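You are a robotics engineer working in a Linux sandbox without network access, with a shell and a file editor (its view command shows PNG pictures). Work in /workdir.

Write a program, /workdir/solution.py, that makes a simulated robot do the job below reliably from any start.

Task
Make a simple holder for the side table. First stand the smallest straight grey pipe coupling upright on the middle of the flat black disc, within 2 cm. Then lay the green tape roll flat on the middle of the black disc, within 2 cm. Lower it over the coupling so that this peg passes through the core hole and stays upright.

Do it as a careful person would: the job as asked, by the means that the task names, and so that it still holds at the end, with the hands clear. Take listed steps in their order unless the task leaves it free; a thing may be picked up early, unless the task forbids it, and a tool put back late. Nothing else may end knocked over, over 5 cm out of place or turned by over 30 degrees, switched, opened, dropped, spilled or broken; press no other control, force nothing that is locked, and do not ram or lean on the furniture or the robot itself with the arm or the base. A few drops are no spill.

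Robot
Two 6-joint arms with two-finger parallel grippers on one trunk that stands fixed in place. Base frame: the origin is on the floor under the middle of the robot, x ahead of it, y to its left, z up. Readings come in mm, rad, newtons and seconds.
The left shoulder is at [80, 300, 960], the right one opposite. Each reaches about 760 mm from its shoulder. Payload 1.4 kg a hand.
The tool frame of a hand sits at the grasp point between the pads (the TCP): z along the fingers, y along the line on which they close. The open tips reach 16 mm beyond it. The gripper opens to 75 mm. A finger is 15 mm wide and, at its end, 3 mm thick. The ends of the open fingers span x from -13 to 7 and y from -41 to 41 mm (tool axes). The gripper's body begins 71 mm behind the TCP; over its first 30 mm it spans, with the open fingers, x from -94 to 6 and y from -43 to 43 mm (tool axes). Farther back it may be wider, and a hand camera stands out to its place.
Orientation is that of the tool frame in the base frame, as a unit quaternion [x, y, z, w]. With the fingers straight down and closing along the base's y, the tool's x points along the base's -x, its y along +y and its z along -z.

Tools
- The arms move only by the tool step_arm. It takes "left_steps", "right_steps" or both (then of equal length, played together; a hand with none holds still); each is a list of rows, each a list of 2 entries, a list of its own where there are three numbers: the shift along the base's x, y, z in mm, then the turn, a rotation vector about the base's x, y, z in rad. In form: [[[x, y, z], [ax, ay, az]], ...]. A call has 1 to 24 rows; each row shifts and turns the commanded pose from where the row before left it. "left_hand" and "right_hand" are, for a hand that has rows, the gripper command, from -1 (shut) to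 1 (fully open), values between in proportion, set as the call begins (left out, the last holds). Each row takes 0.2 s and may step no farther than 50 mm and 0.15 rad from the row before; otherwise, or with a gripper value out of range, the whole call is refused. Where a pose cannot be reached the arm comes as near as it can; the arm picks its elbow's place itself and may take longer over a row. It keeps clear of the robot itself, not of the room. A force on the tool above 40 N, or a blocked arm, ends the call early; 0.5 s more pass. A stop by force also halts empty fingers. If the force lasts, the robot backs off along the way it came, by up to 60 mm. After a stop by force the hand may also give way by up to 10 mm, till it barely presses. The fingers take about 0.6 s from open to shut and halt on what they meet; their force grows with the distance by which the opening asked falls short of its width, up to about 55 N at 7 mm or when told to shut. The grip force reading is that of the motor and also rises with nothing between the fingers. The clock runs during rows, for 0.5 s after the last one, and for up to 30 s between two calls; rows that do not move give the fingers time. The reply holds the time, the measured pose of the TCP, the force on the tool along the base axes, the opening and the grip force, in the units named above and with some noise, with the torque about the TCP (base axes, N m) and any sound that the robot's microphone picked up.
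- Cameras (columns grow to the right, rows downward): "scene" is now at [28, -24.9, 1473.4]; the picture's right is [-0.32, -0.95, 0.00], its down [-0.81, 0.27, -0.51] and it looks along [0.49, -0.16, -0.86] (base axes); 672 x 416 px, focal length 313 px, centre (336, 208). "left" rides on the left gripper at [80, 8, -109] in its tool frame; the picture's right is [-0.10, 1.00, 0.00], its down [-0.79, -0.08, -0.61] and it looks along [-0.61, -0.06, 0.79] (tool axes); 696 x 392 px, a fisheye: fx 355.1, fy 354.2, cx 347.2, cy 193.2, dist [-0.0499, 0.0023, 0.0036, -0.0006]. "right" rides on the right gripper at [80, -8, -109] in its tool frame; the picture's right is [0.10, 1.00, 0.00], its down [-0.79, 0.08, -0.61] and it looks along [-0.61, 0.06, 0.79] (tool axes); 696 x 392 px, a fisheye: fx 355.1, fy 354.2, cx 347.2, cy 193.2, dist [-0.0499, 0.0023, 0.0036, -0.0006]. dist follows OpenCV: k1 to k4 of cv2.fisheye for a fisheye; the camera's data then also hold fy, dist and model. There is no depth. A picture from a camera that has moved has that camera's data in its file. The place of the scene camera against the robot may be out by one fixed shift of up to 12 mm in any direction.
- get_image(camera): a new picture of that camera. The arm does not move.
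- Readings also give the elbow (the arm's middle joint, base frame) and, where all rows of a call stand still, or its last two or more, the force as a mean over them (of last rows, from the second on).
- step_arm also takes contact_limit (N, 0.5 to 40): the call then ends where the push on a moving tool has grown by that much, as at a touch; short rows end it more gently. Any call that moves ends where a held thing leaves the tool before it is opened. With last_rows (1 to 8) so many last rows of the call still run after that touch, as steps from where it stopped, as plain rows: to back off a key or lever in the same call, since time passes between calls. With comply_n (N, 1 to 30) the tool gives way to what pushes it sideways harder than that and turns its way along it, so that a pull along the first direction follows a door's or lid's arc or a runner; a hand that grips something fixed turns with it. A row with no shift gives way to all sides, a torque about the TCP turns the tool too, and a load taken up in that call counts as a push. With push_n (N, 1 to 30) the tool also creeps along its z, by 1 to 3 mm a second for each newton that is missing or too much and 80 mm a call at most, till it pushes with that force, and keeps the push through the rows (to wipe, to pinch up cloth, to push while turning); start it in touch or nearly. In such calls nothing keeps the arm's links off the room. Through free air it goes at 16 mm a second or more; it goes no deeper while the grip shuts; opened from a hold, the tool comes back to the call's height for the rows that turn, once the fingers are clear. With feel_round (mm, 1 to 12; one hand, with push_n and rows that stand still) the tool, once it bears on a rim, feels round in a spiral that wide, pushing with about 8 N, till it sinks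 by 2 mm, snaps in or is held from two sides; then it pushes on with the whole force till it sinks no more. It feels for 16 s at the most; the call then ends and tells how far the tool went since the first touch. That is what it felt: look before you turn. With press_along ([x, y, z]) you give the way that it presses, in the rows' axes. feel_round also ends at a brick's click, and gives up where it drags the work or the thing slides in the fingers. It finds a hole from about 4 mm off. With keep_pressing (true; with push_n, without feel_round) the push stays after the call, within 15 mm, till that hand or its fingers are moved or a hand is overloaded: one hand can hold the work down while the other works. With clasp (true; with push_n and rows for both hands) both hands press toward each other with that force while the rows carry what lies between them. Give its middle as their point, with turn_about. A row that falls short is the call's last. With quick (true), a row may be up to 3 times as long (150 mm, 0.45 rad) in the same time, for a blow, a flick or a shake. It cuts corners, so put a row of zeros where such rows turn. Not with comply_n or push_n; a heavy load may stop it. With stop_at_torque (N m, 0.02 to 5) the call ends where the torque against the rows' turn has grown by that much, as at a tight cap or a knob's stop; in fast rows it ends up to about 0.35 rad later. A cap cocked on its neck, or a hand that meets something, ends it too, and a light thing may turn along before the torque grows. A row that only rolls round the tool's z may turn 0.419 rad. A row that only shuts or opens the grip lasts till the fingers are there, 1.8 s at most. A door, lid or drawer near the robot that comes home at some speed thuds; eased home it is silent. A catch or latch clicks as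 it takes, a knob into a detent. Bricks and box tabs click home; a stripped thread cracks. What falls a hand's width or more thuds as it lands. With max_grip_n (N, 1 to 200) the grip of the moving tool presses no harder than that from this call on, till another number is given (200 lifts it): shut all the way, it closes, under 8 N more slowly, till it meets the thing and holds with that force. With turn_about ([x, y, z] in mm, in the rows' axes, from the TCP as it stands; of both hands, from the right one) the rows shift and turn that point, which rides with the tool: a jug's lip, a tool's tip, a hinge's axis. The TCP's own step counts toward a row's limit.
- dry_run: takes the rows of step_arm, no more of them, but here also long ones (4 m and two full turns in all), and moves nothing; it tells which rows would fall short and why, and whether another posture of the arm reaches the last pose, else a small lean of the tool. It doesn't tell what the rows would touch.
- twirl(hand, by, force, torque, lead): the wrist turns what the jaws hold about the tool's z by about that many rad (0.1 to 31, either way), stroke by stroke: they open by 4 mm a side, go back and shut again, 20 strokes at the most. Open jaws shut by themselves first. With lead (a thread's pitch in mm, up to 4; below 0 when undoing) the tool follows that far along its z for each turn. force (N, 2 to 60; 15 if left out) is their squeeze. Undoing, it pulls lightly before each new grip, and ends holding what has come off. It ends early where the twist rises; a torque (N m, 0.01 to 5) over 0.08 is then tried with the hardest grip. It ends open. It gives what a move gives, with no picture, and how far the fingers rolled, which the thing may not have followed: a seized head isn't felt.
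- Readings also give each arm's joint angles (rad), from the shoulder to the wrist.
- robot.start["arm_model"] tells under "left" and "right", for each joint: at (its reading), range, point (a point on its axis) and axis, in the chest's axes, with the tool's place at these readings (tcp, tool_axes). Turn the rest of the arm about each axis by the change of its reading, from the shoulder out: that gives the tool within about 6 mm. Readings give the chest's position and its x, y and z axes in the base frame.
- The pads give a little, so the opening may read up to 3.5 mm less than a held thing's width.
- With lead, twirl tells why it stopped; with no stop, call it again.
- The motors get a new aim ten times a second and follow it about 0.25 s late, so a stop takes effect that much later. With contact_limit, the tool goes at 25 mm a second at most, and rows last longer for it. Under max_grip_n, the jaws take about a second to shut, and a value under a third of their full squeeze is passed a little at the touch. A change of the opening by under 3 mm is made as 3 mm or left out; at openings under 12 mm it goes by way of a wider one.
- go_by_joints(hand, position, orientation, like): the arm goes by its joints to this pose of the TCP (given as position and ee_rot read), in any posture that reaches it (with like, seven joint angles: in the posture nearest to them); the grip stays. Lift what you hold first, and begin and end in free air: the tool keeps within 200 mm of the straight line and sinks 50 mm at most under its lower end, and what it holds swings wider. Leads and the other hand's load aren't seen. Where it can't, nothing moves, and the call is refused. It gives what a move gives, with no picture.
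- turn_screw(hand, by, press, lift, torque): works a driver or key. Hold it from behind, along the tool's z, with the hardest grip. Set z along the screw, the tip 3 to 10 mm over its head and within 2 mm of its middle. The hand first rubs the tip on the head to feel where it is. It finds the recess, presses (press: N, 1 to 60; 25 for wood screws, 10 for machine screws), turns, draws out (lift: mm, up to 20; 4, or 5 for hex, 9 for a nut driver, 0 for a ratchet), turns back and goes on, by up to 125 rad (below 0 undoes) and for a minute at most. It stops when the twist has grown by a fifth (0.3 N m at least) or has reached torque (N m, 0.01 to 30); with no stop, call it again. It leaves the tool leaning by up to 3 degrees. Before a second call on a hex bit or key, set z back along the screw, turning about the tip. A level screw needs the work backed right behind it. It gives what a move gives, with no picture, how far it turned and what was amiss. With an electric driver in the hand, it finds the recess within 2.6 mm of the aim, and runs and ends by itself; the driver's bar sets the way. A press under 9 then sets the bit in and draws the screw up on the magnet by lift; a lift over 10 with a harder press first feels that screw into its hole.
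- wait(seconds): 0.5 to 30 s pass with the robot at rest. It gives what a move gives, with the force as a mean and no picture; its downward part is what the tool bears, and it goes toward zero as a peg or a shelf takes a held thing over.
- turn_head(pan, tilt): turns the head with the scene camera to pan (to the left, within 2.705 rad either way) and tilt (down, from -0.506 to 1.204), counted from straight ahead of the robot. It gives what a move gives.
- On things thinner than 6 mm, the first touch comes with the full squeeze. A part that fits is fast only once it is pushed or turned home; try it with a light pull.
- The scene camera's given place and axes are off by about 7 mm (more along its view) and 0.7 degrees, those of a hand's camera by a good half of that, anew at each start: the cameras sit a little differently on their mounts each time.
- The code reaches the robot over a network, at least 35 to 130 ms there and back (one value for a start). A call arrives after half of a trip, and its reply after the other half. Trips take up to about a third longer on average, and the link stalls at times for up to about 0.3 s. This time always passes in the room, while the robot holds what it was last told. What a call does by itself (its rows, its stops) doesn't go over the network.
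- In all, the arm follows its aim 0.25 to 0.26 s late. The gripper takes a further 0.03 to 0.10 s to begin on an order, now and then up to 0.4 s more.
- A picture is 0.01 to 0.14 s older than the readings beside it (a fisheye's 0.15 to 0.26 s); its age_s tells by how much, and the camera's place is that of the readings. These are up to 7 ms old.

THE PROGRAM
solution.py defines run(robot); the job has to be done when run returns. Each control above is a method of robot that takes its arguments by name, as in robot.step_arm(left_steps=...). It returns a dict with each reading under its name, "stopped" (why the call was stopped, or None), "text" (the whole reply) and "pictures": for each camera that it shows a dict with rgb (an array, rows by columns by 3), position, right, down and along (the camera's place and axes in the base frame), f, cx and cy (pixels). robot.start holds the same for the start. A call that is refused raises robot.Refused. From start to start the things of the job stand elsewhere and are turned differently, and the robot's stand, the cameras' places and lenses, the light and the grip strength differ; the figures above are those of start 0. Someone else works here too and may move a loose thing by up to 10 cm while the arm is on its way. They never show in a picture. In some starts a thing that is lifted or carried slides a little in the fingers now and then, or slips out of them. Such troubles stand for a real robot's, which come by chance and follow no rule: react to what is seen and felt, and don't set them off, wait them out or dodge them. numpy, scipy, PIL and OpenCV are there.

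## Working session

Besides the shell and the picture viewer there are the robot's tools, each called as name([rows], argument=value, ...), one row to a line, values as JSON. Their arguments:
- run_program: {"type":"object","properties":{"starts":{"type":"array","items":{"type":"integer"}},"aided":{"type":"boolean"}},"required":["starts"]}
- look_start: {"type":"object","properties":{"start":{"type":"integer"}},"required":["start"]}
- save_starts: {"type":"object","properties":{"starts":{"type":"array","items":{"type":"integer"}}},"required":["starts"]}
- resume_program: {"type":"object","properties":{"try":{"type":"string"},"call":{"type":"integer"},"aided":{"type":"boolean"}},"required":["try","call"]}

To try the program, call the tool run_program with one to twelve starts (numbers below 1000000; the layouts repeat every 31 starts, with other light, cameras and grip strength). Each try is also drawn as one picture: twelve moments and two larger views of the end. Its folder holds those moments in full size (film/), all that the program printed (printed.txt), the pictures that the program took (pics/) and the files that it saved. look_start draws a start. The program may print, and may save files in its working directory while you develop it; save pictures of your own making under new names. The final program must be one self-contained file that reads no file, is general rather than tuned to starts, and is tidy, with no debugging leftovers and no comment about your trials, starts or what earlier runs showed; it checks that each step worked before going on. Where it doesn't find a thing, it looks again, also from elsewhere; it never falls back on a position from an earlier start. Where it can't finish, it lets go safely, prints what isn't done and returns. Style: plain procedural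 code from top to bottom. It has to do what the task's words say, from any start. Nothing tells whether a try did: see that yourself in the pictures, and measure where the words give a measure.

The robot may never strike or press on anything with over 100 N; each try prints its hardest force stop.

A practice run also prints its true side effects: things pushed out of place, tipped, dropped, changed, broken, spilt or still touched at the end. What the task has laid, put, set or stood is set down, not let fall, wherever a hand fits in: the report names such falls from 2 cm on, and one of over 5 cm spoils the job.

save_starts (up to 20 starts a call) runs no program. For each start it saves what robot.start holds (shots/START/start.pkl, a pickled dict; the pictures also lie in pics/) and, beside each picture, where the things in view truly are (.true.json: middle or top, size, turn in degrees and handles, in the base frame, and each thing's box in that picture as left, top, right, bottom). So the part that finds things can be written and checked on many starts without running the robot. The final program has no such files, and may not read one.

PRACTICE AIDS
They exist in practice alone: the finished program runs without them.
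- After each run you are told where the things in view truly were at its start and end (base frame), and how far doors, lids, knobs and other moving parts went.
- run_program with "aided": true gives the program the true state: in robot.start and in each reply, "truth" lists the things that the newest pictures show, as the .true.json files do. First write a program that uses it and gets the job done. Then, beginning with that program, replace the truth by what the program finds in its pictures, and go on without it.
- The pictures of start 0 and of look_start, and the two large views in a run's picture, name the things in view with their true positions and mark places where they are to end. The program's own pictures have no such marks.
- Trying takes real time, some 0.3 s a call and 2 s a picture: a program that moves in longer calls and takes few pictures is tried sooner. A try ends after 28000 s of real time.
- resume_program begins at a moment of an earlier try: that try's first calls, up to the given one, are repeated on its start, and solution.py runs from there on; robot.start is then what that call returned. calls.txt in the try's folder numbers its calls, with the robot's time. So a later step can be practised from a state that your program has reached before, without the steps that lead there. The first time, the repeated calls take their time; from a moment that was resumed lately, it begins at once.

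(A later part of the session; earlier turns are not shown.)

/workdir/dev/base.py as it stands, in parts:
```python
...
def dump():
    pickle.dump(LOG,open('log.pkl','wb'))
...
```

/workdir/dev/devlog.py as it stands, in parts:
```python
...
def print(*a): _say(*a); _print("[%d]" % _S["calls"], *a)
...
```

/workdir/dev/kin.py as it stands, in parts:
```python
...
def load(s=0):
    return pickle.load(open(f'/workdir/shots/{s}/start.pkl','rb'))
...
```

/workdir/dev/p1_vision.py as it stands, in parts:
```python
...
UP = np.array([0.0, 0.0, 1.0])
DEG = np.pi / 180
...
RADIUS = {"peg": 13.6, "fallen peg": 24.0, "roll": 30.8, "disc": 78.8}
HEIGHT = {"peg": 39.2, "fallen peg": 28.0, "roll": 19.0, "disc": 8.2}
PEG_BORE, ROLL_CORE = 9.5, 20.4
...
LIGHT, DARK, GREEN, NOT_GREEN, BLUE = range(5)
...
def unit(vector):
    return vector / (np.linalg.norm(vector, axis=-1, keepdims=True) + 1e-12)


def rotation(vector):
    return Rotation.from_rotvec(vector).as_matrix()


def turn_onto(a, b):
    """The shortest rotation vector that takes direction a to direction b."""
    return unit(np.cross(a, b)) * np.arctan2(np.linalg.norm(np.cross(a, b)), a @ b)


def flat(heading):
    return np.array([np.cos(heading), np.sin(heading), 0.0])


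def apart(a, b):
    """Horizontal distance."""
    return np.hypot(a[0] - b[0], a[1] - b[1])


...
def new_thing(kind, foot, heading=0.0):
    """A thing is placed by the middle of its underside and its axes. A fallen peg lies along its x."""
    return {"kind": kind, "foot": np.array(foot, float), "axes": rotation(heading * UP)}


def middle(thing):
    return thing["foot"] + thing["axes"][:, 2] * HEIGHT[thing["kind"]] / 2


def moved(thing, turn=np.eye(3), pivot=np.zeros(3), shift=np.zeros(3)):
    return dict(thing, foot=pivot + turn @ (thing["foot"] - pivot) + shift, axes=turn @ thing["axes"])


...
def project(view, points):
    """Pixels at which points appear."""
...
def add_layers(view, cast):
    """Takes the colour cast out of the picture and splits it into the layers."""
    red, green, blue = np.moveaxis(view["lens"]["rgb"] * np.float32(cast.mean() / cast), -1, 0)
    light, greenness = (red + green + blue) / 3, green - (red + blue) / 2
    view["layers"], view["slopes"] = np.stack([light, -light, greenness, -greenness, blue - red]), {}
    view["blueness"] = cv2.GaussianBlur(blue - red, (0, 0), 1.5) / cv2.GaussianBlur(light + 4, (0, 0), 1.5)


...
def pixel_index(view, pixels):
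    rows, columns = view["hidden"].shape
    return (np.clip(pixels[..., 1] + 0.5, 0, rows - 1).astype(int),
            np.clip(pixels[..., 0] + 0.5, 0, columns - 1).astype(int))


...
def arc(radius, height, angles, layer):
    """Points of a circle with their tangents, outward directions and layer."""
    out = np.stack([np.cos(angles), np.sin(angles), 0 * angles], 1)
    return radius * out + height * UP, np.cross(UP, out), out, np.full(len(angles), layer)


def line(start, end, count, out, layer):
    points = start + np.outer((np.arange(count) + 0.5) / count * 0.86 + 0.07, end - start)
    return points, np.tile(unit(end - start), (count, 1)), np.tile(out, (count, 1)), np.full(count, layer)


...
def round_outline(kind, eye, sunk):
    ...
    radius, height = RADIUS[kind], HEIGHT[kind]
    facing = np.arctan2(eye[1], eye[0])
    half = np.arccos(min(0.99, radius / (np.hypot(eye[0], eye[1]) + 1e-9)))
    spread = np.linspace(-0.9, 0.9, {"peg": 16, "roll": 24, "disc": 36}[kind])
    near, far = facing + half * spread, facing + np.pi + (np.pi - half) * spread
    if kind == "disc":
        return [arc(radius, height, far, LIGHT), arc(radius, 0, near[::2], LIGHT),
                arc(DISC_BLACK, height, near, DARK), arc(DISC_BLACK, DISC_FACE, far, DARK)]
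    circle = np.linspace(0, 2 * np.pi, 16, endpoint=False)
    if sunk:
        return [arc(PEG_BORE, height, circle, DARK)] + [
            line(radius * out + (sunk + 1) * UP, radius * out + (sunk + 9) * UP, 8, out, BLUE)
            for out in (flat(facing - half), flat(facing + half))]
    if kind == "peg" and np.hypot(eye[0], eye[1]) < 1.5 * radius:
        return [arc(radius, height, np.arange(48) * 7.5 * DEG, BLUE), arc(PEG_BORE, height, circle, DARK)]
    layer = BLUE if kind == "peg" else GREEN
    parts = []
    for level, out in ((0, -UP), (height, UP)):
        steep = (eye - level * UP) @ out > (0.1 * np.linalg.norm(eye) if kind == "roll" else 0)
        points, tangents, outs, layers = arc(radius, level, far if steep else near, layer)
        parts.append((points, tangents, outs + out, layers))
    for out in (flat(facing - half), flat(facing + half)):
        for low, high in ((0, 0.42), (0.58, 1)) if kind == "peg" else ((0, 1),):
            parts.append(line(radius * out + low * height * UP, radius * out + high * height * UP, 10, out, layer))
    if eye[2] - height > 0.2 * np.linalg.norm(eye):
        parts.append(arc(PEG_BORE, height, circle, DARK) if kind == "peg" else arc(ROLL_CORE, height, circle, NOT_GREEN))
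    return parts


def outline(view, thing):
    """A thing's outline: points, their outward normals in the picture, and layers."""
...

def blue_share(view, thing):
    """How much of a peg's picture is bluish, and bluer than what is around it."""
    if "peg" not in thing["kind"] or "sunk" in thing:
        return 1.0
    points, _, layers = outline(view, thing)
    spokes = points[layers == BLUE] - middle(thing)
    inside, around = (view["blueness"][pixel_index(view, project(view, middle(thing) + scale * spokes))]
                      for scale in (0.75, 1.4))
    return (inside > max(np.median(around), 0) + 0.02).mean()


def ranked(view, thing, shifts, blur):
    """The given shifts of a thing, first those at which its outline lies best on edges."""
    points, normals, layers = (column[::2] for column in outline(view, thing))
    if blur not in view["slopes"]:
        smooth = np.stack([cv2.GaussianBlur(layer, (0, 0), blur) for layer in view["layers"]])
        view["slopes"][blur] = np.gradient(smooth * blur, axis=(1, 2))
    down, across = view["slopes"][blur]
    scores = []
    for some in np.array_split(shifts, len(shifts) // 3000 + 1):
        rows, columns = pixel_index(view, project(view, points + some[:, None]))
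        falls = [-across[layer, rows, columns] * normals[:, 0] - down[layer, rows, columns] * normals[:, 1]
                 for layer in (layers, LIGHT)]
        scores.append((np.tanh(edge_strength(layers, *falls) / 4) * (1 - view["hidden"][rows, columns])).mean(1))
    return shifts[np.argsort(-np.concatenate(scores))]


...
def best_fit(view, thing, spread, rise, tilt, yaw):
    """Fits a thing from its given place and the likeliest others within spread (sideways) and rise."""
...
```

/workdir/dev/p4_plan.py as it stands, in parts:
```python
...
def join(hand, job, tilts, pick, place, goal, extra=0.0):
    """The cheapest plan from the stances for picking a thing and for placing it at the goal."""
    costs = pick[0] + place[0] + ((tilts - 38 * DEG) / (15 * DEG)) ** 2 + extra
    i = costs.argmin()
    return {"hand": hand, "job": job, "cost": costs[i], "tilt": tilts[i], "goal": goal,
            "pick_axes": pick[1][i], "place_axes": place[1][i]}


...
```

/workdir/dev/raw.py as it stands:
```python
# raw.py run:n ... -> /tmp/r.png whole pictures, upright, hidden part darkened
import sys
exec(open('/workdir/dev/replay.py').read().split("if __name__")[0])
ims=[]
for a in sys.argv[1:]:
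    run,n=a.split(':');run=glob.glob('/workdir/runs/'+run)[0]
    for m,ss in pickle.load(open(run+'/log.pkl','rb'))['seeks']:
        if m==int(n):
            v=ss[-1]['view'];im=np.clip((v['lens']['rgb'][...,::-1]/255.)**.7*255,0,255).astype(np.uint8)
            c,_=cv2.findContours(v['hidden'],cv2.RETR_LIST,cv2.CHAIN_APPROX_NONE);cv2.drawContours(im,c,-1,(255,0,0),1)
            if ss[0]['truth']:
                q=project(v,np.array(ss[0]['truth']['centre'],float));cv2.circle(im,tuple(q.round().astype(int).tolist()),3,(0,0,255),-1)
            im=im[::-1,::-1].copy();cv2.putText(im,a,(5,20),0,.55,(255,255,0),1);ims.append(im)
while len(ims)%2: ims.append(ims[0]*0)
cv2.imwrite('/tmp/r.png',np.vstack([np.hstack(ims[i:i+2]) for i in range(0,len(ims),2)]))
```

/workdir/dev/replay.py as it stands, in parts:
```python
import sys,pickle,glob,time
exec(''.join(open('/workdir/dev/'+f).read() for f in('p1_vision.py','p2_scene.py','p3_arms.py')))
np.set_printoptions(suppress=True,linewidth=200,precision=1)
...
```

View /tmp/m.png

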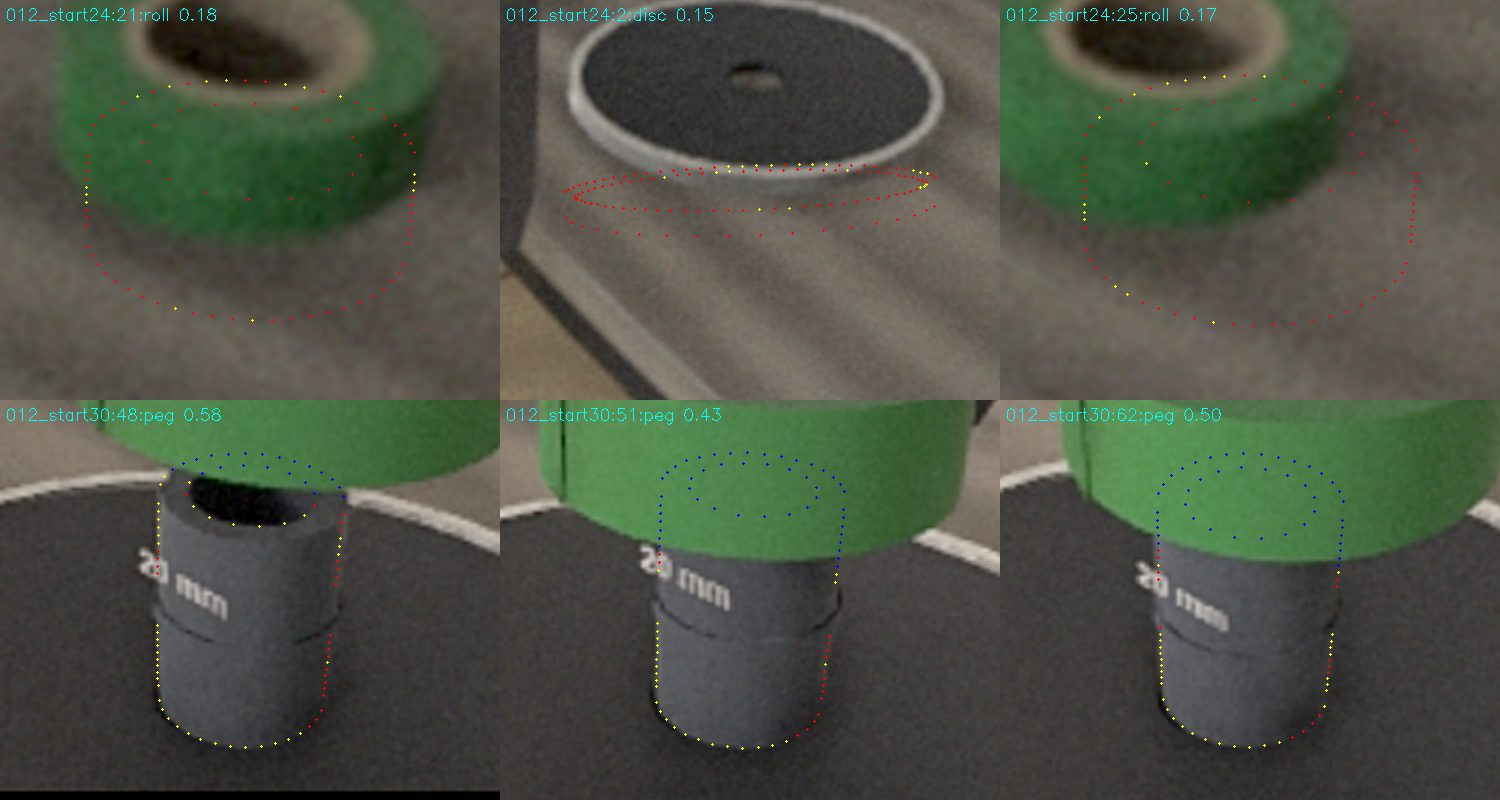

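View /tmp/r.png

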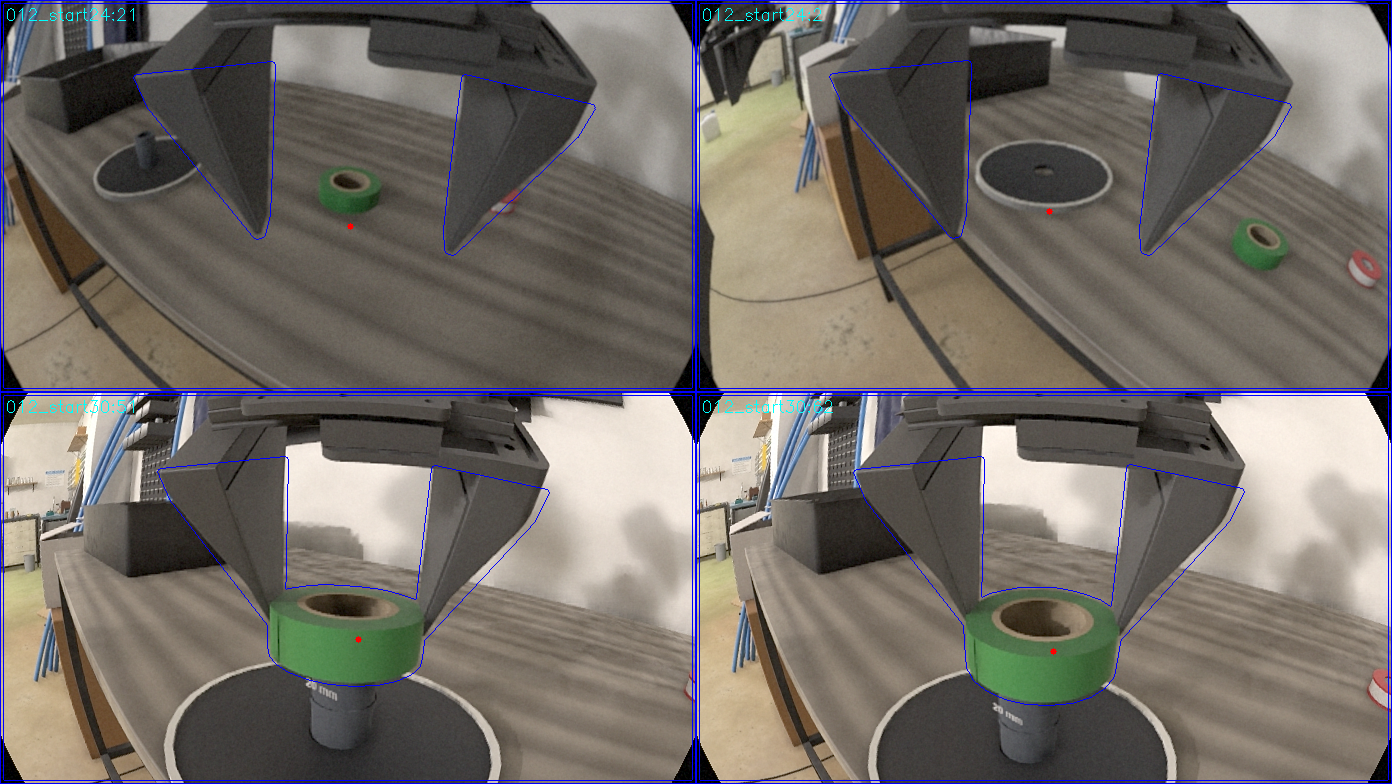

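```bash
cd /workdir/dev; python3 raw.py 012_start30:105 012_start30:106 012_start30:88 012_start30:89; awk '/Setback: the peg isn.t standing/{c++} c==5' ../runs/012_start30/dev.txt | cut -c1-170 | head -50; grep -n "inspected" ../runs/012_start30/dev.txt | tail -3;  grep " disc " ../runs/012_start30/dev.txt | tail -3
```

```text
Setback: the peg isn't standing on the middle of the disc.
recover call 615
    617 t786 r cmd [-2.2 -1.  14.5] [ 2.8 -6.1 -0. ] at [551.3, -4.7, 938.8] F [6. 3. 1.] g 59.3 
    618 t787 r cmd [ 0.3 -0.4 14.2] [ 0.4 -1.6  0.2] at [551.5, -5.5, 953.8] F [3. 1. 0.] g 59.3 
    619 t788 r cmd [ 0.  0. 43.]  at [552.6, -4.1, 997.5] F [-3. -2. -3.] g 59.3 
    620 t791 r cmd [  50.2 -238.    -0.7] [ -2.1   9.5 -25.3] at [599.2, -239.9, 1005.7] F [-12.  -1.  -5.] g 59.3 
    621 t793 r cmd [ 12.4  -1.8 -95. ] [ 0.4 -5.5 -0.5] at [613.2, -240.6, 908.0] F [4. 2. 0.] g 58.9 
lower call 622
    623 t796 r cmd [ 0.  0. -3.]  at [613.2, -240.1, 906.7] F [-5. -1. -0.] g 58.9 
    624 t796 r cmd [-0.1 -0.3 -3. ]  at [613.8, -241.1, 906.9] F [1. 1. 1.] g 58.9 
    625 t797 r cmd [-0.5  0.3 -3. ]  at [613.2, -241.1, 903.9] F [1. 1. 1.] g 58.9 
    626 t798 r cmd [-0.1  0.3 -3. ]  at [613.1, -241.4, 902.0] F [3. 0. 1.] g 58.9 
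    627 t799 r cmd [-0.1  0.4 -3. ]  at [612.7, -241.3, 900.0] F [1. 0. 1.] g 58.9 
    628 t799 r cmd [ 0.1  0.4 -3. ]  at [613.3, -241.3, 898.1] F [6. 1. 2.] g 58.9 
    629 t800 r cmd [-0.3  0.4 -3. ]  at [613.5, -241.3, 896.0] F [0. 0. 2.] g 58.9 
    630 t801 r cmd [-0.4  0.4 -3. ]  at [612.5, -240.6, 893.3] F [0. 0. 1.] g 58.9 
    631 t802 r cmd [ 0.2 -0.1 -3. ]  at [614.2, -240.8, 892.7] F [-0. -1.  2.] g 58.9 
    632 t802 r cmd [-0.9  0.  -3. ]  at [616.5, -241.0, 893.2] F [4. 1. 4.] g 58.9 
    633 t803 r cmd [ 0.  0. -3.]  at [617.2, -240.3, 892.8] F [0. 0. 4.] g 58.9 
    634 t804 r cmd [ 0.  0. -3.]  at [618.5, -240.7, 892.9] F [2. 0. 6.] g 58.9 
    635 t805 r cmd [0. 0. 5.]  at [618.3, -240.0, 893.4] F [-1. -0.  2.] g 58.9 
let_go call 636
    637 t809 r cmd [0. 0. 0.]  at [618.2, -240.3, 893.2] F [0. 0. 2.] g 74.9 
    638 t810 r cmd [ 0.  0. 12.]  at [610.1, -241.0, 888.1] F [-4. -0. -1.] g 74.9 
    639 t811 r cmd [-34.9  -2.1  40. ]  at [580.7, -243.6, 929.0] F [ 3.  0. -1.] g 74.9 
    640 t812 r cmd [ 0.   0.  67.8]  at [577.8, -243.9, 989.1] F [-1. -0. -2.] g 74.9 
    641 t816 r cmd [-317.8 -156.1    7.7] [  6.8  33.3 -30.5] at [261.9, -399.8, 1007.6] F [3. 0. 1.] g 74.9 
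scene {'disc': array([547.1,  -4. , 865.1]), 'edge': 470.0, 'roll': array([ 614.4, -237.3,  865.1]), 'peg': array([537.9,  -4. , 865.1]), 'clutter': 126}
    644 t822 r cmd [182.7 333.5 -10.8] [  1.  -14.2  58.1] at [442.4, -69.7, 998.8] F [-6. -3. -4.] g 74.9 
    645 t824 r cmd [0. 0. 0.]  at [442.4, -69.6, 998.8] F [-4. -3. -3.] g 74.9 
  pic 105 disc foot [549.6  -9.6 853.4] moved [ 2.5 -5.6 -8.5] lean [-1.3  2.3] share 0.89 112 err [-8.3 -4.5 -5.5] tilt 0
  pic 105 roll foot [557.1  21.6 865.1] moved [ 1.8 28.   0. ] lean [-0. -0.] share 0.06 5 err [-68.9 260.6   5.6] tilt 0
  pic 105 peg foot [555.1  -8.9 864.9] moved [-0.2 -2.5 -0.2] lean [-0.1 -0.2] share 0.63 55 err [-5.  -1.9 -1.5] tilt 0
  pic 105 peg foot [555.7  -8.8 865. ] moved [ 0.4 -2.4 -0.2] lean [-0.3 -1.7] share 0.68 60 err [-4.9 -1.7 -1.4] tilt 0
inspected right lean [ 3.9 -2.6 -2.7] top 859.1 mount [  81.5   -8.6 -109.8] 81.0
    648 t832 r cmd [  60.9 -182.9   -4.8] [ -0.8   2.5 -24.7] at [500.7, -249.8, 992.7] F [-5.  0. -3.] g 74.9 
    649 t834 r cmd [0. 0. 0.]  at [500.7, -249.8, 992.7] F [-5.  1. -1.] g 74.9 
  pic 106 roll foot [ 642.9 -235.6  845.9] moved [ 20.3   4.1 -13.3] lean [0.1 0.1] share 0.12 10 err [ 16.9   3.4 -13.6] tilt 0
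  pic 106 roll foot [ 642.9 -235.6  845.9] moved [ 20.3   4.1 -13.3] lean [0.1 0.1] share 0.12 10 err [ 16.9   3.4 -13.6] tilt 0
    652 t839 r cmd [-240.8 -150.2    1.3] [  2.5  15.1 -33. ] at [263.3, -400.8, 992.7] F [ 4. -1.  1.] g 74.9 
    653 t843 l cmd [ 217.1 -264.8    1. ] [  0.5 -15.4 -47.2] at [476.8, 132.2, 998.6] F [ 0. -0.  0.] g 74.9 
    654 t844 l cmd [0. 0. 0.]  at [476.8, 132.2, 998.5] F [-2.  1. -1.] g 74.9 
  pic 107 roll foot [583.1 101.7 880.2] moved [-6.9 11.7 18.1] lean [-0.1 -0. ] share 0.05 4 err [-42.9 340.7  20.7] tilt 0
  pic 107 roll foot [469.1  82.7 862.3] moved [-120.9   -7.3    0.2] lean [-0.  0.] share 0.08 5 err [-156.9  321.7    2.8] tilt 0
    657 t848 l cmd [43.1 21.6 -1.4] [ 0.2 -0.1  3.6] at [518.2, 155.1, 999.5] F [ 2. -1.  0.] g 74.9 
    658 t850 l cmd [0. 0. 0.]  at [518.2, 155.1, 999.3] F [-3.  1. -0.] g 74.9 
  pic 108 roll foot [733.3  65.4 847.8] moved [ 13.3 -24.6 -14.3] lean [0.1 0.3] share 0.05 4 err [107.3 304.4 -11.7] tilt 0
  pic 108 roll foot [691.9  22.9 842.5] moved [-28.1 -67.1 -19.6] lean [0.  0.1] share 0.07 6 err [ 65.9 261.9 -17. ] tilt 0
    661 t855 l cmd [-258.2  244.9   -2.2] [-1.  15.4 44.3] at [264.3, 399.2, 993.2] F [4. 1. 1.] g 74.9 
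    662 t859 r cmd [215.1 266.6   1.4] [ -0.5 -15.3  48.2] at [477.0, -136.0, 997.4] F [-6. -2. -3.] g 74.9 
628:inspected right lean [ 3.2  1.1 -1.9] top 863.1 mount [  81.5   -8.6 -109.8] 81.0
728:inspected right lean [ 3.9 -2.6 -2.7] top 859.1 mount [  81.5   -8.6 -109.8] 81.0
778:inspected left lean [-1.5  0.9  0.9] top 862.2 mount [  79.3    6.9 -112.3] 85.0
  pic 103 disc foot [554.4   0.2 861.8] moved [-0.1  0.4 -3. ] lean [-0.2  0.9] share 0.76 42 err [-3.5  5.2  2.9] tilt 0
  pic 105 disc foot [549.6  -9.6 853.4] moved [ 2.5 -5.6 -8.5] lean [-1.3  2.3] share 0.89 112 err [-8.3 -4.5 -5.5] tilt 0
  pic 116 disc foot [558.9  -5.  862.4] moved [12.3 -5.2  0.3] lean [-0.1 -0. ] share 0.94 117 err [ 0.8 -0.   3.5] tilt 0
```

View /tmp/r.png

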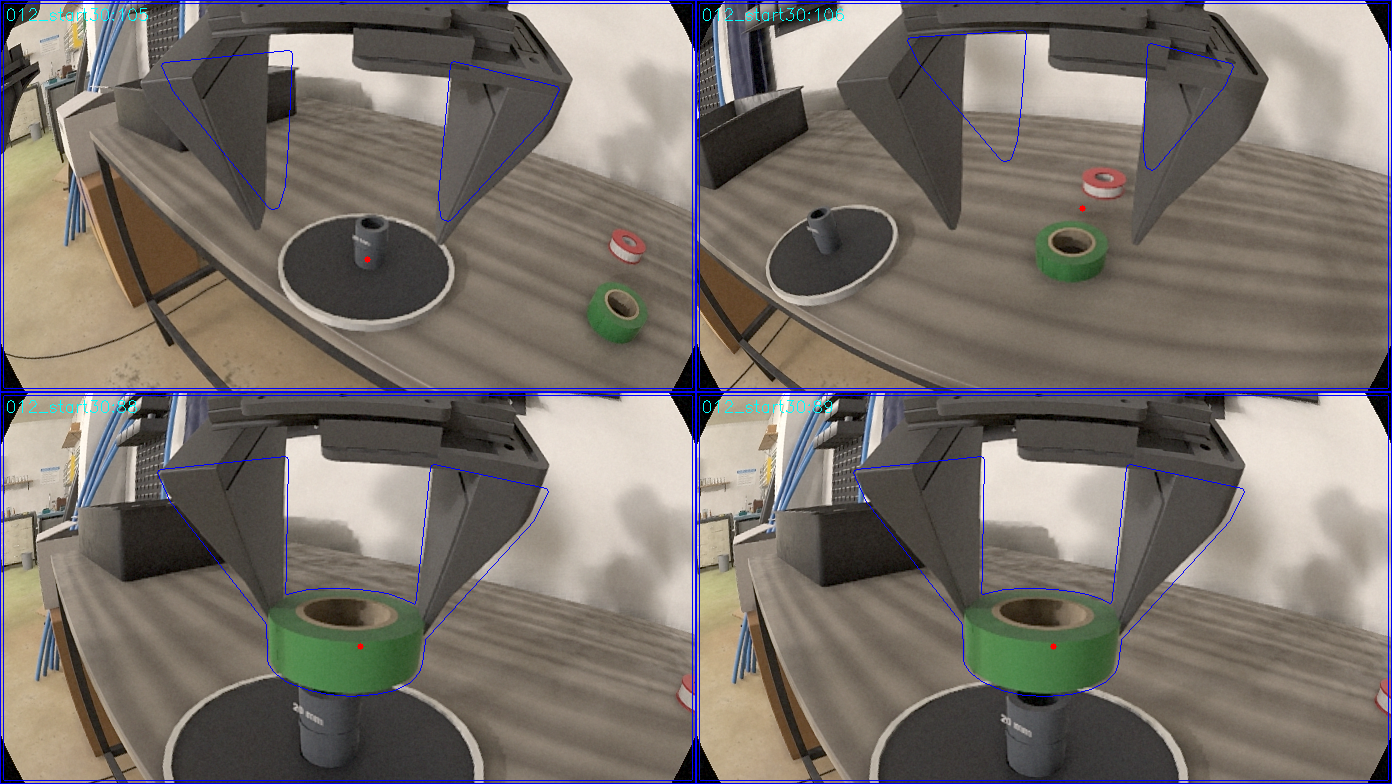

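```bash
cd /workdir/dev; cat > t_orth.py <<'E'
import sys
exec(open('/workdir/dev/replay.py').read().split("if __name__")[0])
for n,ss in pickle.load(open('/workdir/runs/012_start30/log.pkl','rb'))['seeks']:
    a=ss[-1]['view']['axes']
    if n%8==0 or 100<n<108: print(n,'%.1e'%abs(a@a.T-np.eye(3)).max(),end='; ')
E
python3 t_orth.py; echo; for r in 012_start25 012_start28 012_start31 012_start30; do echo == $r; grep -B9 "held thing left the tool; the commanded pose is now the measured one$" ../runs/$r/dev.txt | grep -v "^carry\|share" | cut -c1-150; done
```

```text
8 1.0e-15; 16 1.6e-15; 24 2.0e-15; 32 4.3e-15; 40 6.2e-15; 48 2.2e-14; 56 1.4e-11; 64 4.0e-10; 72 3.5e-09; 80 9.3e-07; 88 7.4e-06; 96 6.2e-04; 101 5.3e-03; 102 1.6e-02; 103 4.7e-02; 105 1.5e-01; 106 3.9e-01; 107 1.3e-12; 112 9.9e-13; 120 3.9e-01; 
== 012_start25
    90 t134 r cmd [5.4 0.8 3.4]  at [586.5, -250.9, 898.3] F [-6.  0. -0.] g 75.0 
    91 t135 r cmd [-2.3 -0.1 -2.8]  at [586.6, -250.7, 898.4] F [-0.  0.  2.] g 75.0 
    92 t136 r cmd [-2.4 -0.2 -2.9]  at [583.3, -251.0, 893.8] F [-0.  0.  1.] g 75.0 
    95 t139 r cmd [ -0.1  -0.  -11.1]  at [582.9, -251.3, 884.8] F [1. 0. 2.] g 75.0 
    96 t140 r cmd [ 0.3  0.2 -2.2]  at [583.5, -251.0, 882.9] F [0. 0. 2.] g 75.0 
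    99 t144 r cmd [0. 0. 0.]  at [583.3, -251.1, 881.6] F [-0.  0.  2.] g 60.8 
    100 t146 r cmd [-0.1 -0.6 31.8] [ 1.7 -0.3 -0. ] at [578.0, -250.1, 897.4] F [ 0. -0. -0.] g 25.9 stopped in row 3 (right hand): the held thing le
--
    135 t198 r cmd [-1.2 -0.5 -4.8] [-0.6  1.4 -0.1] at [574.1, -247.8, 876.8] F [-3. -1.  1.] g 74.6 
    136 t199 r cmd [ 2.  -0.2  4. ]  at [577.2, -247.9, 881.0] F [-3.  1.  0.] g 74.6 
    139 t203 r cmd [0. 0. 0.]  at [577.6, -248.4, 881.2] F [-3.  0.  1.] g 60.5 
    140 t204 r cmd [-0.1 -0.6 31.5] [ 1.6 -0.2 -0. ] at [573.8, -249.2, 898.8] F [ 0.  1. -2.] g 60.5 
    141 t205 r cmd [ 3.7  0.2 13.9] [ 0.8 -1.9 -0.1] at [577.8, -248.0, 913.9] F [-2. -0. -2.] g 60.5 
  load in tool [14.6 -0.4 15.4] [-81.7   3.1 -57.5] slack 160 tilt 54.2
    144 t208 r cmd [-2.9 81.5 -1. ] [ 0.4 -0.6  8.1] at [578.7, -169.0, 926.4] F [3. 0. 0.] g 33.2 stopped in row 5 (right hand): the held thing left 
== 012_start28
    96 t140 r cmd [0.4 0.6 1.9]  at [618.1, -235.0, 872.8] F [-4.  0.  0.] g 74.9 
    97 t141 r cmd [0.3 0.6 1.9]  at [617.7, -234.9, 873.3] F [-4. -1. -1.] g 74.9 
    100 t145 r cmd [0. 0. 0.]  at [617.6, -234.8, 873.2] F [-6. -1.  1.] g 59.7 
    101 t146 r cmd [ 0.   0.  34.9]  at [614.7, -235.1, 892.4] F [-1.  0. -2.] g 59.7 
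    102 t147 r cmd [ 2.8  0.  15.7] [ 1.  -2.3  0. ] at [619.7, -234.9, 910.1] F [8. 1. 0.] g 59.7 
  load in tool [ 9.1 -0.  17. ] [-63.    0.9 -77.7] slack 50 tilt 39.1
    105 t152 r cmd [-20.4  66.7  -2. ] [0.3 0.1 6.9] at [598.2, -167.6, 911.8] F [4. 1. 1.] g 0.0 stopped in row 4 (right hand): the held thing left t
--
    137 t212 l cmd [  1.9   2.1 -11.3]  at [595.5, -165.8, 897.6] F [-2. -0.  1.] g 74.9 
    140 t216 l cmd [0. 0. 0.]  at [596.3, -166.5, 895.7] F [-6.  3.  1.] g 61.2 
    141 t217 l cmd [-14.8  12.4  22.6] [ 2.3  1.3 -0. ] at [583.0, -153.2, 898.4] F [ 5. -6. -1.] g 61.2 
    142 t218 l cmd [-1.1 -1.2 20. ]  at [579.3, -150.9, 912.6] F [-2.  3. -2.] g 61.2 
    143 t219 l cmd [ 1.6 -2.3  4. ] [-1.6 -2.   0. ] at [580.5, -151.7, 917.0] F [ 0. -0. -0.] g 61.2 
  load in tool [16.2 -0.4 16. ] [-87.5   2.8 -48.4] slack 20 tilt 59.4
    148 t224 l cmd [-4.6 88.9  0.3] [ 0.  -0.2  3.7] at [575.8, -68.5, 922.6] F [-7.  3. -1.] g 31.9 stopped in row 5 (left hand): the held thing left
--
    186 t292 l cmd [0. 0. 0.]  at [579.8, -65.7, 889.2] F [-5.  2. -1.] g 59.3 
    187 t293 l cmd [-1.6  1.1 25.5]  at [575.5, -62.9, 897.4] F [-1.  1. -2.] g 59.3 
    188 t294 l cmd [ 3.2 -2.  17.5]  at [581.9, -67.4, 933.0] F [ 3. -1.  1.] g 59.3 
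    189 t295 l cmd [ -2.6   2.  -12.8]  at [575.4, -62.5, 903.6] F [ 3. -3. -0.] g 59.3 
    190 t296 l cmd [ 2.  -1.6  7.8] [-0.6 -1.6  0. ] at [578.7, -64.4, 908.3] F [ 6. -4.  1.] g 59.3 
  load in tool [11.1 -0.  16.1] [-73.9   0.6 -67.4] slack 34 tilt 47.3
    193 t300 l cmd [-5.8 89.3  6.5] [ 0.1 -0.5  7.3] at [570.8, 20.1, 917.2] F [ 6. -3. -0.] g 60.0 
    194 t301 l cmd [-3.6 94.  -2.4] [-0.1  0.2  7.7] at [572.1, 26.5, 919.0] F [-6.  3. -1.] g 0.0 stopped in row 1 (left hand): the held thing left t
== 012_start31
    59 t96 l cmd [0.6 0.1 1.8]  at [621.8, 109.0, 892.4] F [-4.  2. -1.] g 52.0 
    60 t97 l cmd [0.6 0.2 1.7]  at [621.7, 109.0, 892.5] F [-5.  2.  0.] g 52.0 
    63 t101 l cmd [0. 0. 0.]  at [622.6, 108.9, 894.4] F [1. 1. 1.] g 29.2 
    64 t102 l cmd [ 0.   0.  32.5]  at [620.4, 109.8, 911.6] F [ 1. -0. -2.] g 29.2 
    65 t103 l cmd [ 1.5 -1.2 15.2] [ 0.  -2.7 -0.1] at [622.9, 108.3, 930.9] F [ 4. -1.  0.] g 29.2 
  load in tool [20.  -0.2 24.9] [-74.1  -1.2 -67.2] slack 57 tilt 47.0
    68 t106 l cmd [-47.5 -54.8  -5.3] [-1.3 -0.3 -7.6] at [577.7, 54.1, 925.2] F [ 2. -2. -1.] g 10.2 stopped in row 4 (left hand): the held thing lef
== 012_start30
    59 t96 l cmd [ 0.8 -0.   1.8]  at [661.0, 302.9, 896.9] F [-8.  1. -1.] g 51.9 
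    62 t100 l cmd [0. 0. 0.]  at [661.3, 303.2, 897.8] F [-7.  1. -1.] g 28.9 
    63 t101 l cmd [-8.3 -0.  31.1]  at [651.9, 303.5, 908.6] F [ 2. -0. -2.] g 28.9 
    64 t102 l cmd [ 2.1 -0.3 20.4]  at [655.6, 303.4, 939.1] F [-4. -0. -2.] g 28.9 
    65 t103 l cmd [-1.7 -0.2 -7.1]  at [652.0, 303.7, 925.8] F [ 6. -0.  1.] g 28.9 
  load in tool [21.3  0.6 26.4] [-71.6  -1.5 -69.8] slack 27 tilt 38.2
    68 t107 l cmd [-55.1 -91.2   2.3] [ -1.3  -7.5 -11. ] at [597.2, 212.0, 931.6] F [ 1. -0.  1.] g 0.0 stopped in row 6 (left hand): the held thing 
```

```bash
cd /workdir/runs; for d in 008_* 011_* 012_*; do echo -n "$d: "; python3 - $d <<'E'
import sys,re,numpy as np
prev=None;out=[]
for l in open(sys.argv[1]+'/dev.txt'):
    if l.startswith('pick_up'): prev=None
    if 'left the tool' in l and l.startswith('    '): out.append('OUT')
    m=re.match(r'  load in tool \[(.*?)\] \[(.*?)\]',l)
    if m:
        a=np.array(m[1].split(),float);b=np.array(m[2].split(),float)
        if prev is not None and (np.linalg.norm(a-prev[0])>2.2 or np.linalg.norm(b-prev[1])>5): out.append('%.0fmm/%.0fdeg'%(np.linalg.norm(a-prev[0]),np.linalg.norm(b-prev[1])*.573))
        prev=(a,b)
print(' '.join(out))
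E
done
```

```text
008_start1: 4mm/1deg 1mm/10deg 2mm/10deg
008_start13: 
008_start18: 
008_start26: 
008_start29: 0mm/3deg 4mm/0deg
008_start3: 
008_start6: 1mm/5deg 2mm/6deg
008_start8: 
011_start10: 
011_start11: 
011_start12: 
011_start14: 
011_start15: 
011_start16: 
011_start17: 1mm/3deg 2mm/4deg
011_start19: 2mm/4deg 3mm/4deg
011_start20: 
011_start21: 2mm/8deg
011_start5: 
011_start7: OUT
012_start22: 
012_start23: 1mm/4deg
012_start24: 2mm/5deg 2mm/5deg 4mm/6deg
012_start25: OUT OUT
012_start27: 
012_start28: OUT OUT OUT
012_start30: OUT 21mm/81deg 3mm/3deg 3mm/4deg 3mm/1deg 5mm/2deg 5mm/4deg
012_start31: OUT
012_start33: 
012_start35: 3mm/4deg 3mm/0deg
012_start38: 2mm/2deg
012_start40: 3mm/0deg 3mm/1deg
```

```bash
cd /workdir/dev; mkdir -p old2; cp p*.py old2/; python3 - <<'E'
import re
s=open('p1_vision.py').read()
old=s[s.index('def blue_share'):s.index('def ranked')]
new='''def blue_share(view, thing):
    """How much of what shows of a peg is bluish, and bluer than what is around it."""
    if "peg" not in thing["kind"] or "sunk" in thing:
        return 1.0
    points, _, layers = outline(view, thing)
    spokes = points[layers == BLUE] - middle(thing)
    inside, around = (pixel_index(view, project(view, middle(thing) + scale * spokes)) for scale in (0.75, 1.4))
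    bluish = view["blueness"][inside] > max(np.median(view["blueness"][around]), 0) + 0.02
    in_sight = view["hidden"][inside] == 0
    return (bluish & in_sight).sum() / max(in_sight.sum(), 1)


'''
s=s.replace(old,new)
open('p1_vision.py','w').write(s)
E
cat > t_peg.py <<'E'
import sys
exec(open('/workdir/dev/replay.py').read().split("if __name__")[0])
runs=sorted(glob.glob('/workdir/runs/008*')+glob.glob('/workdir/runs/01[12]*'))
S=[];F=[]
for run in runs:
    for n,ss in pickle.load(open(run+'/log.pkl','rb'))['seeks']:
        for s in ss:
            s['name']=run[14:]+':%d'%n
            if abs(s['view']['axes']@s['view']['axes'].T-np.eye(3)).max()>1e-3: continue
            if s['thing'].get('sunk'): S.append(s)
            elif s['thing']['kind']=='peg' and s['args'][:2]==(8,0): F.append(s)
pickle.dump((S,F),open('/tmp/sf.pkl','wb'))
print(len(S),len(F))
out=[]
for s in F:
    add_layers(s['view'],s['cast']);t=best_fit(s['view'],s['thing'],*s['args'])
    out.append((t['share'],t['hits'],blue_share(s['view'],t),s['found']['share'],apart(t['foot'],s['found']['foot']),s['name']))
    for k in('layers','slopes','blueness'): del s['view'][k]
for o in sorted(out)[:14]: print('%.2f hits %.0f blue %.2f old %.2f moved %.1f %s'%o)
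print(sorted(round(o[1]) for o in out)[:20])
E
python3 t_peg.py
```

```text
31 109Traceback (most recent call last):
  File "/workdir/dev/t_peg.py", line 16, in <module>
    add_layers(s['view'],s['cast']);t=best_fit(s['view'],s['thing'],*s['args'])
                                      ~~~~~~~~^^^^^^^^^^^^^^^^^^^^^^^^^^^^^^^^^
TypeError: best_fit() missing 1 required positional argument: 'yaw'
```

```bash
cd /workdir/dev; sed -i "s/s\['thing'\],\*s\['args'\])/s['thing'],*(*s['args'],DEG)[:4])/" t_peg.py; python3 t_peg.py
cat > t_sunk.py <<'E'
import sys
exec(open('/workdir/dev/replay.py').read().split("if __name__")[0])
S,F=pickle.load(open('/tmp/sf.pkl','rb'))
for s in S: add_layers(s['view'],s['cast'])
_ro=round_outline
def test(name,f):
    global round_outline
    def round_outline(kind,eye,sunk):
        radius,height=RADIUS[kind],HEIGHT[kind]
        facing=np.arctan2(eye[1],eye[0]);half=np.arccos(min(0.99,radius/(np.hypot(eye[0],eye[1])+1e-9)))
        return f(radius,height,facing,half,sunk)
    o=[]
    for s in S:
        t=best_fit(s['view'],s['thing'],*(*s['args'],DEG)[:4]);o.append(t['share'])
    print(name,np.sort(np.array(o)*100).round())
c=lambda n:np.linspace(0,2*np.pi,n,endpoint=False)
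def sides(lo,hi,layer,n=8,nb=16):
    return lambda r,h,f,half,sunk:[arc(PEG_BORE,h,c(nb),DARK)]+[line(r*o+lo*UP,r*o+hi*UP,n,o,layer) for o in(flat(f-half),flat(f+half))]
test('old',sides(20,28,BLUE))
test('blue 26-34',sides(26,34,BLUE))
test('blue 28-38',sides(28,38,BLUE))
test('notgreen 26-34',sides(26,34,NOT_GREEN))
test('notgreen 28-38',sides(28,38,NOT_GREEN))
test('blue 24-39',sides(24,39,BLUE,8,24))
E
python3 t_sunk.py
```

```text
31 109
0.54 hits 31 blue 0.76 old 0.60 moved 0.0 011_start20:35
0.57 hits 31 blue 0.79 old 0.63 moved 0.0 011_start20:36
0.57 hits 41 blue 0.89 old 0.57 moved 0.0 012_start22:29
0.61 hits 41 blue 0.97 old 0.58 moved 0.0 012_start30:48
0.61 hits 29 blue 0.94 old 0.50 moved 0.0 012_start22:31
0.61 hits 35 blue 1.00 old 0.49 moved 0.0 012_start30:75
0.62 hits 39 blue 0.94 old 0.58 moved 0.0 012_start30:49
0.62 hits 41 blue 0.97 old 0.62 moved 0.0 011_start12:28
0.63 hits 39 blue 1.00 old 0.56 moved 0.0 012_start30:50
0.63 hits 26 blue 1.00 old 0.43 moved 0.0 012_start30:51
0.63 hits 26 blue 1.00 old 0.43 moved 0.0 012_start30:77
0.64 hits 36 blue 0.83 old 0.71 moved 0.0 008_start8:29
0.64 hits 48 blue 0.94 old 0.64 moved 0.0 012_start31:36
0.66 hits 42 blue 1.00 old 0.59 moved 0.0 012_start30:89
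[26, 26, 26, 26, 29, 30, 31, 31, 31, 32, 32, 33, 33, 33, 34, 34, 34, 35, 35, 36]
old [50. 56. 59. 59. 62. 62. 66. 66. 66. 66. 66. 72. 72. 72. 72. 75. 75. 75. 78. 78. 78. 78. 78. 84. 84. 84. 84. 84. 88. 91. 91.]
blue 26-34 [ 53.  56.  62.  62.  72.  72.  75.  75.  78.  78.  78.  78.  81.  81.  81.  81.  84.  84.  88.  88.  88.  88.  88.  91.  91.  91.  94.  94.  94.  94. 100.]
blue 28-38 [ 47.  56.  66.  69.  69.  69.  72.  72.  72.  75.  75.  75.  78.  78.  78.  81.  81.  84.  84.  84.  88.  88.  91.  91.  91.  91.  91.  91.  97.  97. 100.]
notgreen 26-34 [ 53.  59.  62.  62.  62.  66.  69.  72.  72.  72.  75.  75.  81.  81.  81.  84.  84.  84.  88.  88.  88.  88.  91.  91.  91.  94.  94.  94.  97.  97. 100.]
notgreen 28-38 [ 56.  59.  66.  72.  72.  75.  78.  78.  78.  81.  81.  81.  81.  81.  84.  84.  84.  84.  84.  84.  84.  88.  88.  88.  88.  88.  91.  94.  94.  97. 100.]
blue 24-39 [65. 65. 68. 70. 75. 75. 75. 78. 78. 78. 80. 80. 80. 85. 85. 85. 85. 88. 88. 90. 90. 90. 90. 92. 95. 95. 95. 95. 95. 95. 98.]
```

```bash
cd /workdir/dev; python3 - <<'E'
s=open('p1_vision.py').read()
old=s[s.index('    circle = np.linspace(0, 2 * np.pi, 16, endpoint=False)'):s.index('    layer = BLUE if kind == "peg" else GREEN')]
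new='''    circle, sides = np.arange(48) * 7.5 * DEG, (flat(facing - half), flat(facing + half))
    if sunk:
        return [arc(PEG_BORE, height, circle[::2], DARK)] + [
            line(radius * out + (HEIGHT["roll"] + 5) * UP, radius * out + height * UP, 8, out, BLUE) for out in sides]
    if kind == "peg" and np.hypot(eye[0], eye[1]) < 1.5 * radius:
        return [arc(radius, height, circle, BLUE), arc(PEG_BORE, height, circle[::3], DARK)]
'''
s=s.replace(old,new)
s=s.replace('''    for out in (flat(facing - half), flat(facing + half)):
        for low''','''    for out in sides:
        for low''')
s=s.replace('''        parts.append(arc(PEG_BORE, height, circle, DARK) if kind == "peg" else arc(ROLL_CORE, height, circle, NOT_GREEN))
''','''        hole, layer = (PEG_BORE, DARK) if kind == "peg" else (ROLL_CORE, NOT_GREEN)
        parts.append(arc(hole, height, circle[::3], layer))
''')
open('p1_vision.py','w').write(s)
E
cat > t_sunk2.py <<'E'
import sys
exec(open('/workdir/dev/replay.py').read().split("if __name__")[0])
S,F=pickle.load(open('/tmp/sf.pkl','rb'))
o=[]
for s in S:
    add_layers(s['view'],s['cast']);o.append(best_fit(s['view'],s['thing'],*(*s['args'],DEG)[:4])['share'])
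print('pos',np.sort(np.array(o)*100).round())
o=[]
for run in sorted(glob.glob('/workdir/runs/008*')+glob.glob('/workdir/runs/01[12]*')):
    for n,ss in pickle.load(open(run+'/log.pkl','rb'))['seeks']:
        for s in ss:
            if s['thing']['kind']=='roll' and s['args'][:2]==(40,15) and s['found']['share']>.7:
                add_layers(s['view'],s['cast']);o.append(best_fit(s['view'],dict(new_thing('peg',s['found']['foot']),sunk=True),4,0,.3*DEG,DEG)['share'])
print('neg',np.sort(np.array(o)*100).round())
E
python3 t_sunk2.py
cat > t_wide.py <<'E'
# perturb the logged first looks by a lean error and see what is still found
import sys
exec(open('/workdir/dev/replay.py').read().split("if __name__")[0])
rng=np.random.default_rng(0);D=[];T=[]
for run in sorted(glob.glob('/workdir/runs/008*')+glob.glob('/workdir/runs/01[12]*')):
    d=t=0
    for n,ss in pickle.load(open(run+'/log.pkl','rb'))['seeks']:
        for s in ss:
            s['name']=run[14:]+':%d'%n
            if s['thing']['kind']=='disc' and s['args'][0]==70 and d<2: d+=1;D.append(s)
            if s['thing']['kind'] in('roll','peg') and s['args'][:2]==(40,15) and s['found']['share']>.55 and t<2: t+=1;T.append(s)
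pickle.dump((D,T),open('/tmp/dt.pkl','wb'));print(len(D),len(T))
E
python3 t_wide.py
```

```text
pos [62. 65. 68. 72. 75. 75. 75. 78. 78. 78. 80. 80. 80. 85. 85. 85. 85. 85. 88. 88. 90. 90. 90. 92. 95. 95. 95. 95. 95. 95. 98.]
neg [15. 18. 18. 20. 20. 20. 20. 20. 20. 20. 20. 22. 22. 22. 22. 22. 22. 22. 22. 25. 25. 25. 25. 25. 25. 25. 25. 25. 25. 25. 25. 28. 28. 28. 28. 28. 28. 28. 30. 30. 30. 30. 30. 32. 32. 32. 35. 35.]
64 64
```

```bash
cd /workdir/dev; cat > t_wide2.py <<'E'
import sys
exec(open('/workdir/dev/replay.py').read().split("if __name__")[0])
D,T=pickle.load(open('/tmp/dt.pkl','rb'))
def trial(S,args,ang,step=2):
    rng=np.random.default_rng(1);ok=0;bad=[];t0=time.time();n=0
    for s in S[::step]:
        v=dict(s['view']);add_layers(v,s['cast'])
        tcp=v['place']+v['axes']@[0,20,130]
        base=s['found']
        if base['share']<.6: R=np.eye(3);ref=None
        else:
            R0=rotation(turn_onto(base['axes'][:,2],UP)) if base['kind']=='disc' else np.eye(3)
            R=rotation(unit(rng.normal(size=3)*[1,1,.5])*ang*DEG)@R0;ref=moved(base,R,tcp)
        v['place'],v['axes']=tcp+R@(v['place']-tcp),R@v['axes']
        t=best_fit(v,s['thing'],*args);n+=1
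        good=t['share']>.6 and (ref is None or np.linalg.norm(middle(t)-middle(ref))<10)
        ok+=good
        if not good: bad.append('%s %.2f %s'%(s['name'],t['share'],'' if ref is None else (middle(t)-middle(ref)).round()))
    print(args[:2],'%.0f'%(args[2]/DEG),'ang',ang,ok,'/',n,'t %.1f'%((time.time()-t0)/n),bad[:6],flush=True)
if sys.argv[1]=='d':
  for ang in(6,10):
    trial(D,(70,30,5*DEG,DEG),ang);trial(D,(80,65,5*DEG,DEG),ang)
else:
  for ang in(4,8):
    trial(T,(40,15,DEG,DEG),ang);trial(T,(60,45,DEG,DEG),ang);trial(T,(60,45,4*DEG,DEG),ang)
E
python3 t_wide2.py d > /tmp/d.txt & python3 t_wide2.py t > /tmp/t.txt; wait; cat /tmp/d.txt /tmp/t.txt
```

```text
(70, 30) 5 ang 6 30 / 32 t 0.5 ['011_start19:2 0.28 ', '012_start24:2 0.15 ']
(80, 65) 5 ang 6 32 / 32 t 0.6 []
(70, 30) 5 ang 10 21 / 32 t 0.5 ['008_start13:2 0.35 [-53. -14.  48.]', '008_start18:2 0.00 [-0. -0.  0.]', '008_start3:2 0.44 [-34.  11.  30.]', '011_start15:2 0.40 [ 42. -24. -30.]', '011_start16:2 0.07 [-18. -21. -41.]', '011_start19:2 0.28 ']
(80, 65) 5 ang 10 32 / 32 t 0.6 []
(40, 15) 1 ang 4 32 / 32 t 0.4 []
(60, 45) 1 ang 4 32 / 32 t 0.5 []
(60, 45) 4 ang 4 32 / 32 t 0.5 []
(40, 15) 1 ang 8 24 / 32 t 0.4 ['008_start13:4 0.45 [ 6. -4. -7.]', '008_start29:4 0.57 [ 6. -3. -4.]', '008_start6:4 0.49 [ 13.  -2. -10.]', '011_start11:4 0.41 [ 7. -5. -7.]', '011_start12:4 0.51 [10. -2. -7.]', '011_start14:4 0.49 [ 9.  3. -8.]']
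(60, 45) 1 ang 8 22 / 32 t 0.6 ['008_start13:4 0.47 [ 6. -4. -7.]', '008_start29:4 0.57 [ 5. -3. -4.]', '008_start3:4 0.52 [-2.  1.  1.]', '008_start6:4 0.48 [ 13.  -2. -10.]', '011_start11:4 0.40 [ 5. -4. -6.]', '011_start12:4 0.51 [10. -2. -7.]']
(60, 45) 4 ang 8 32 / 32 t 0.5 []
```

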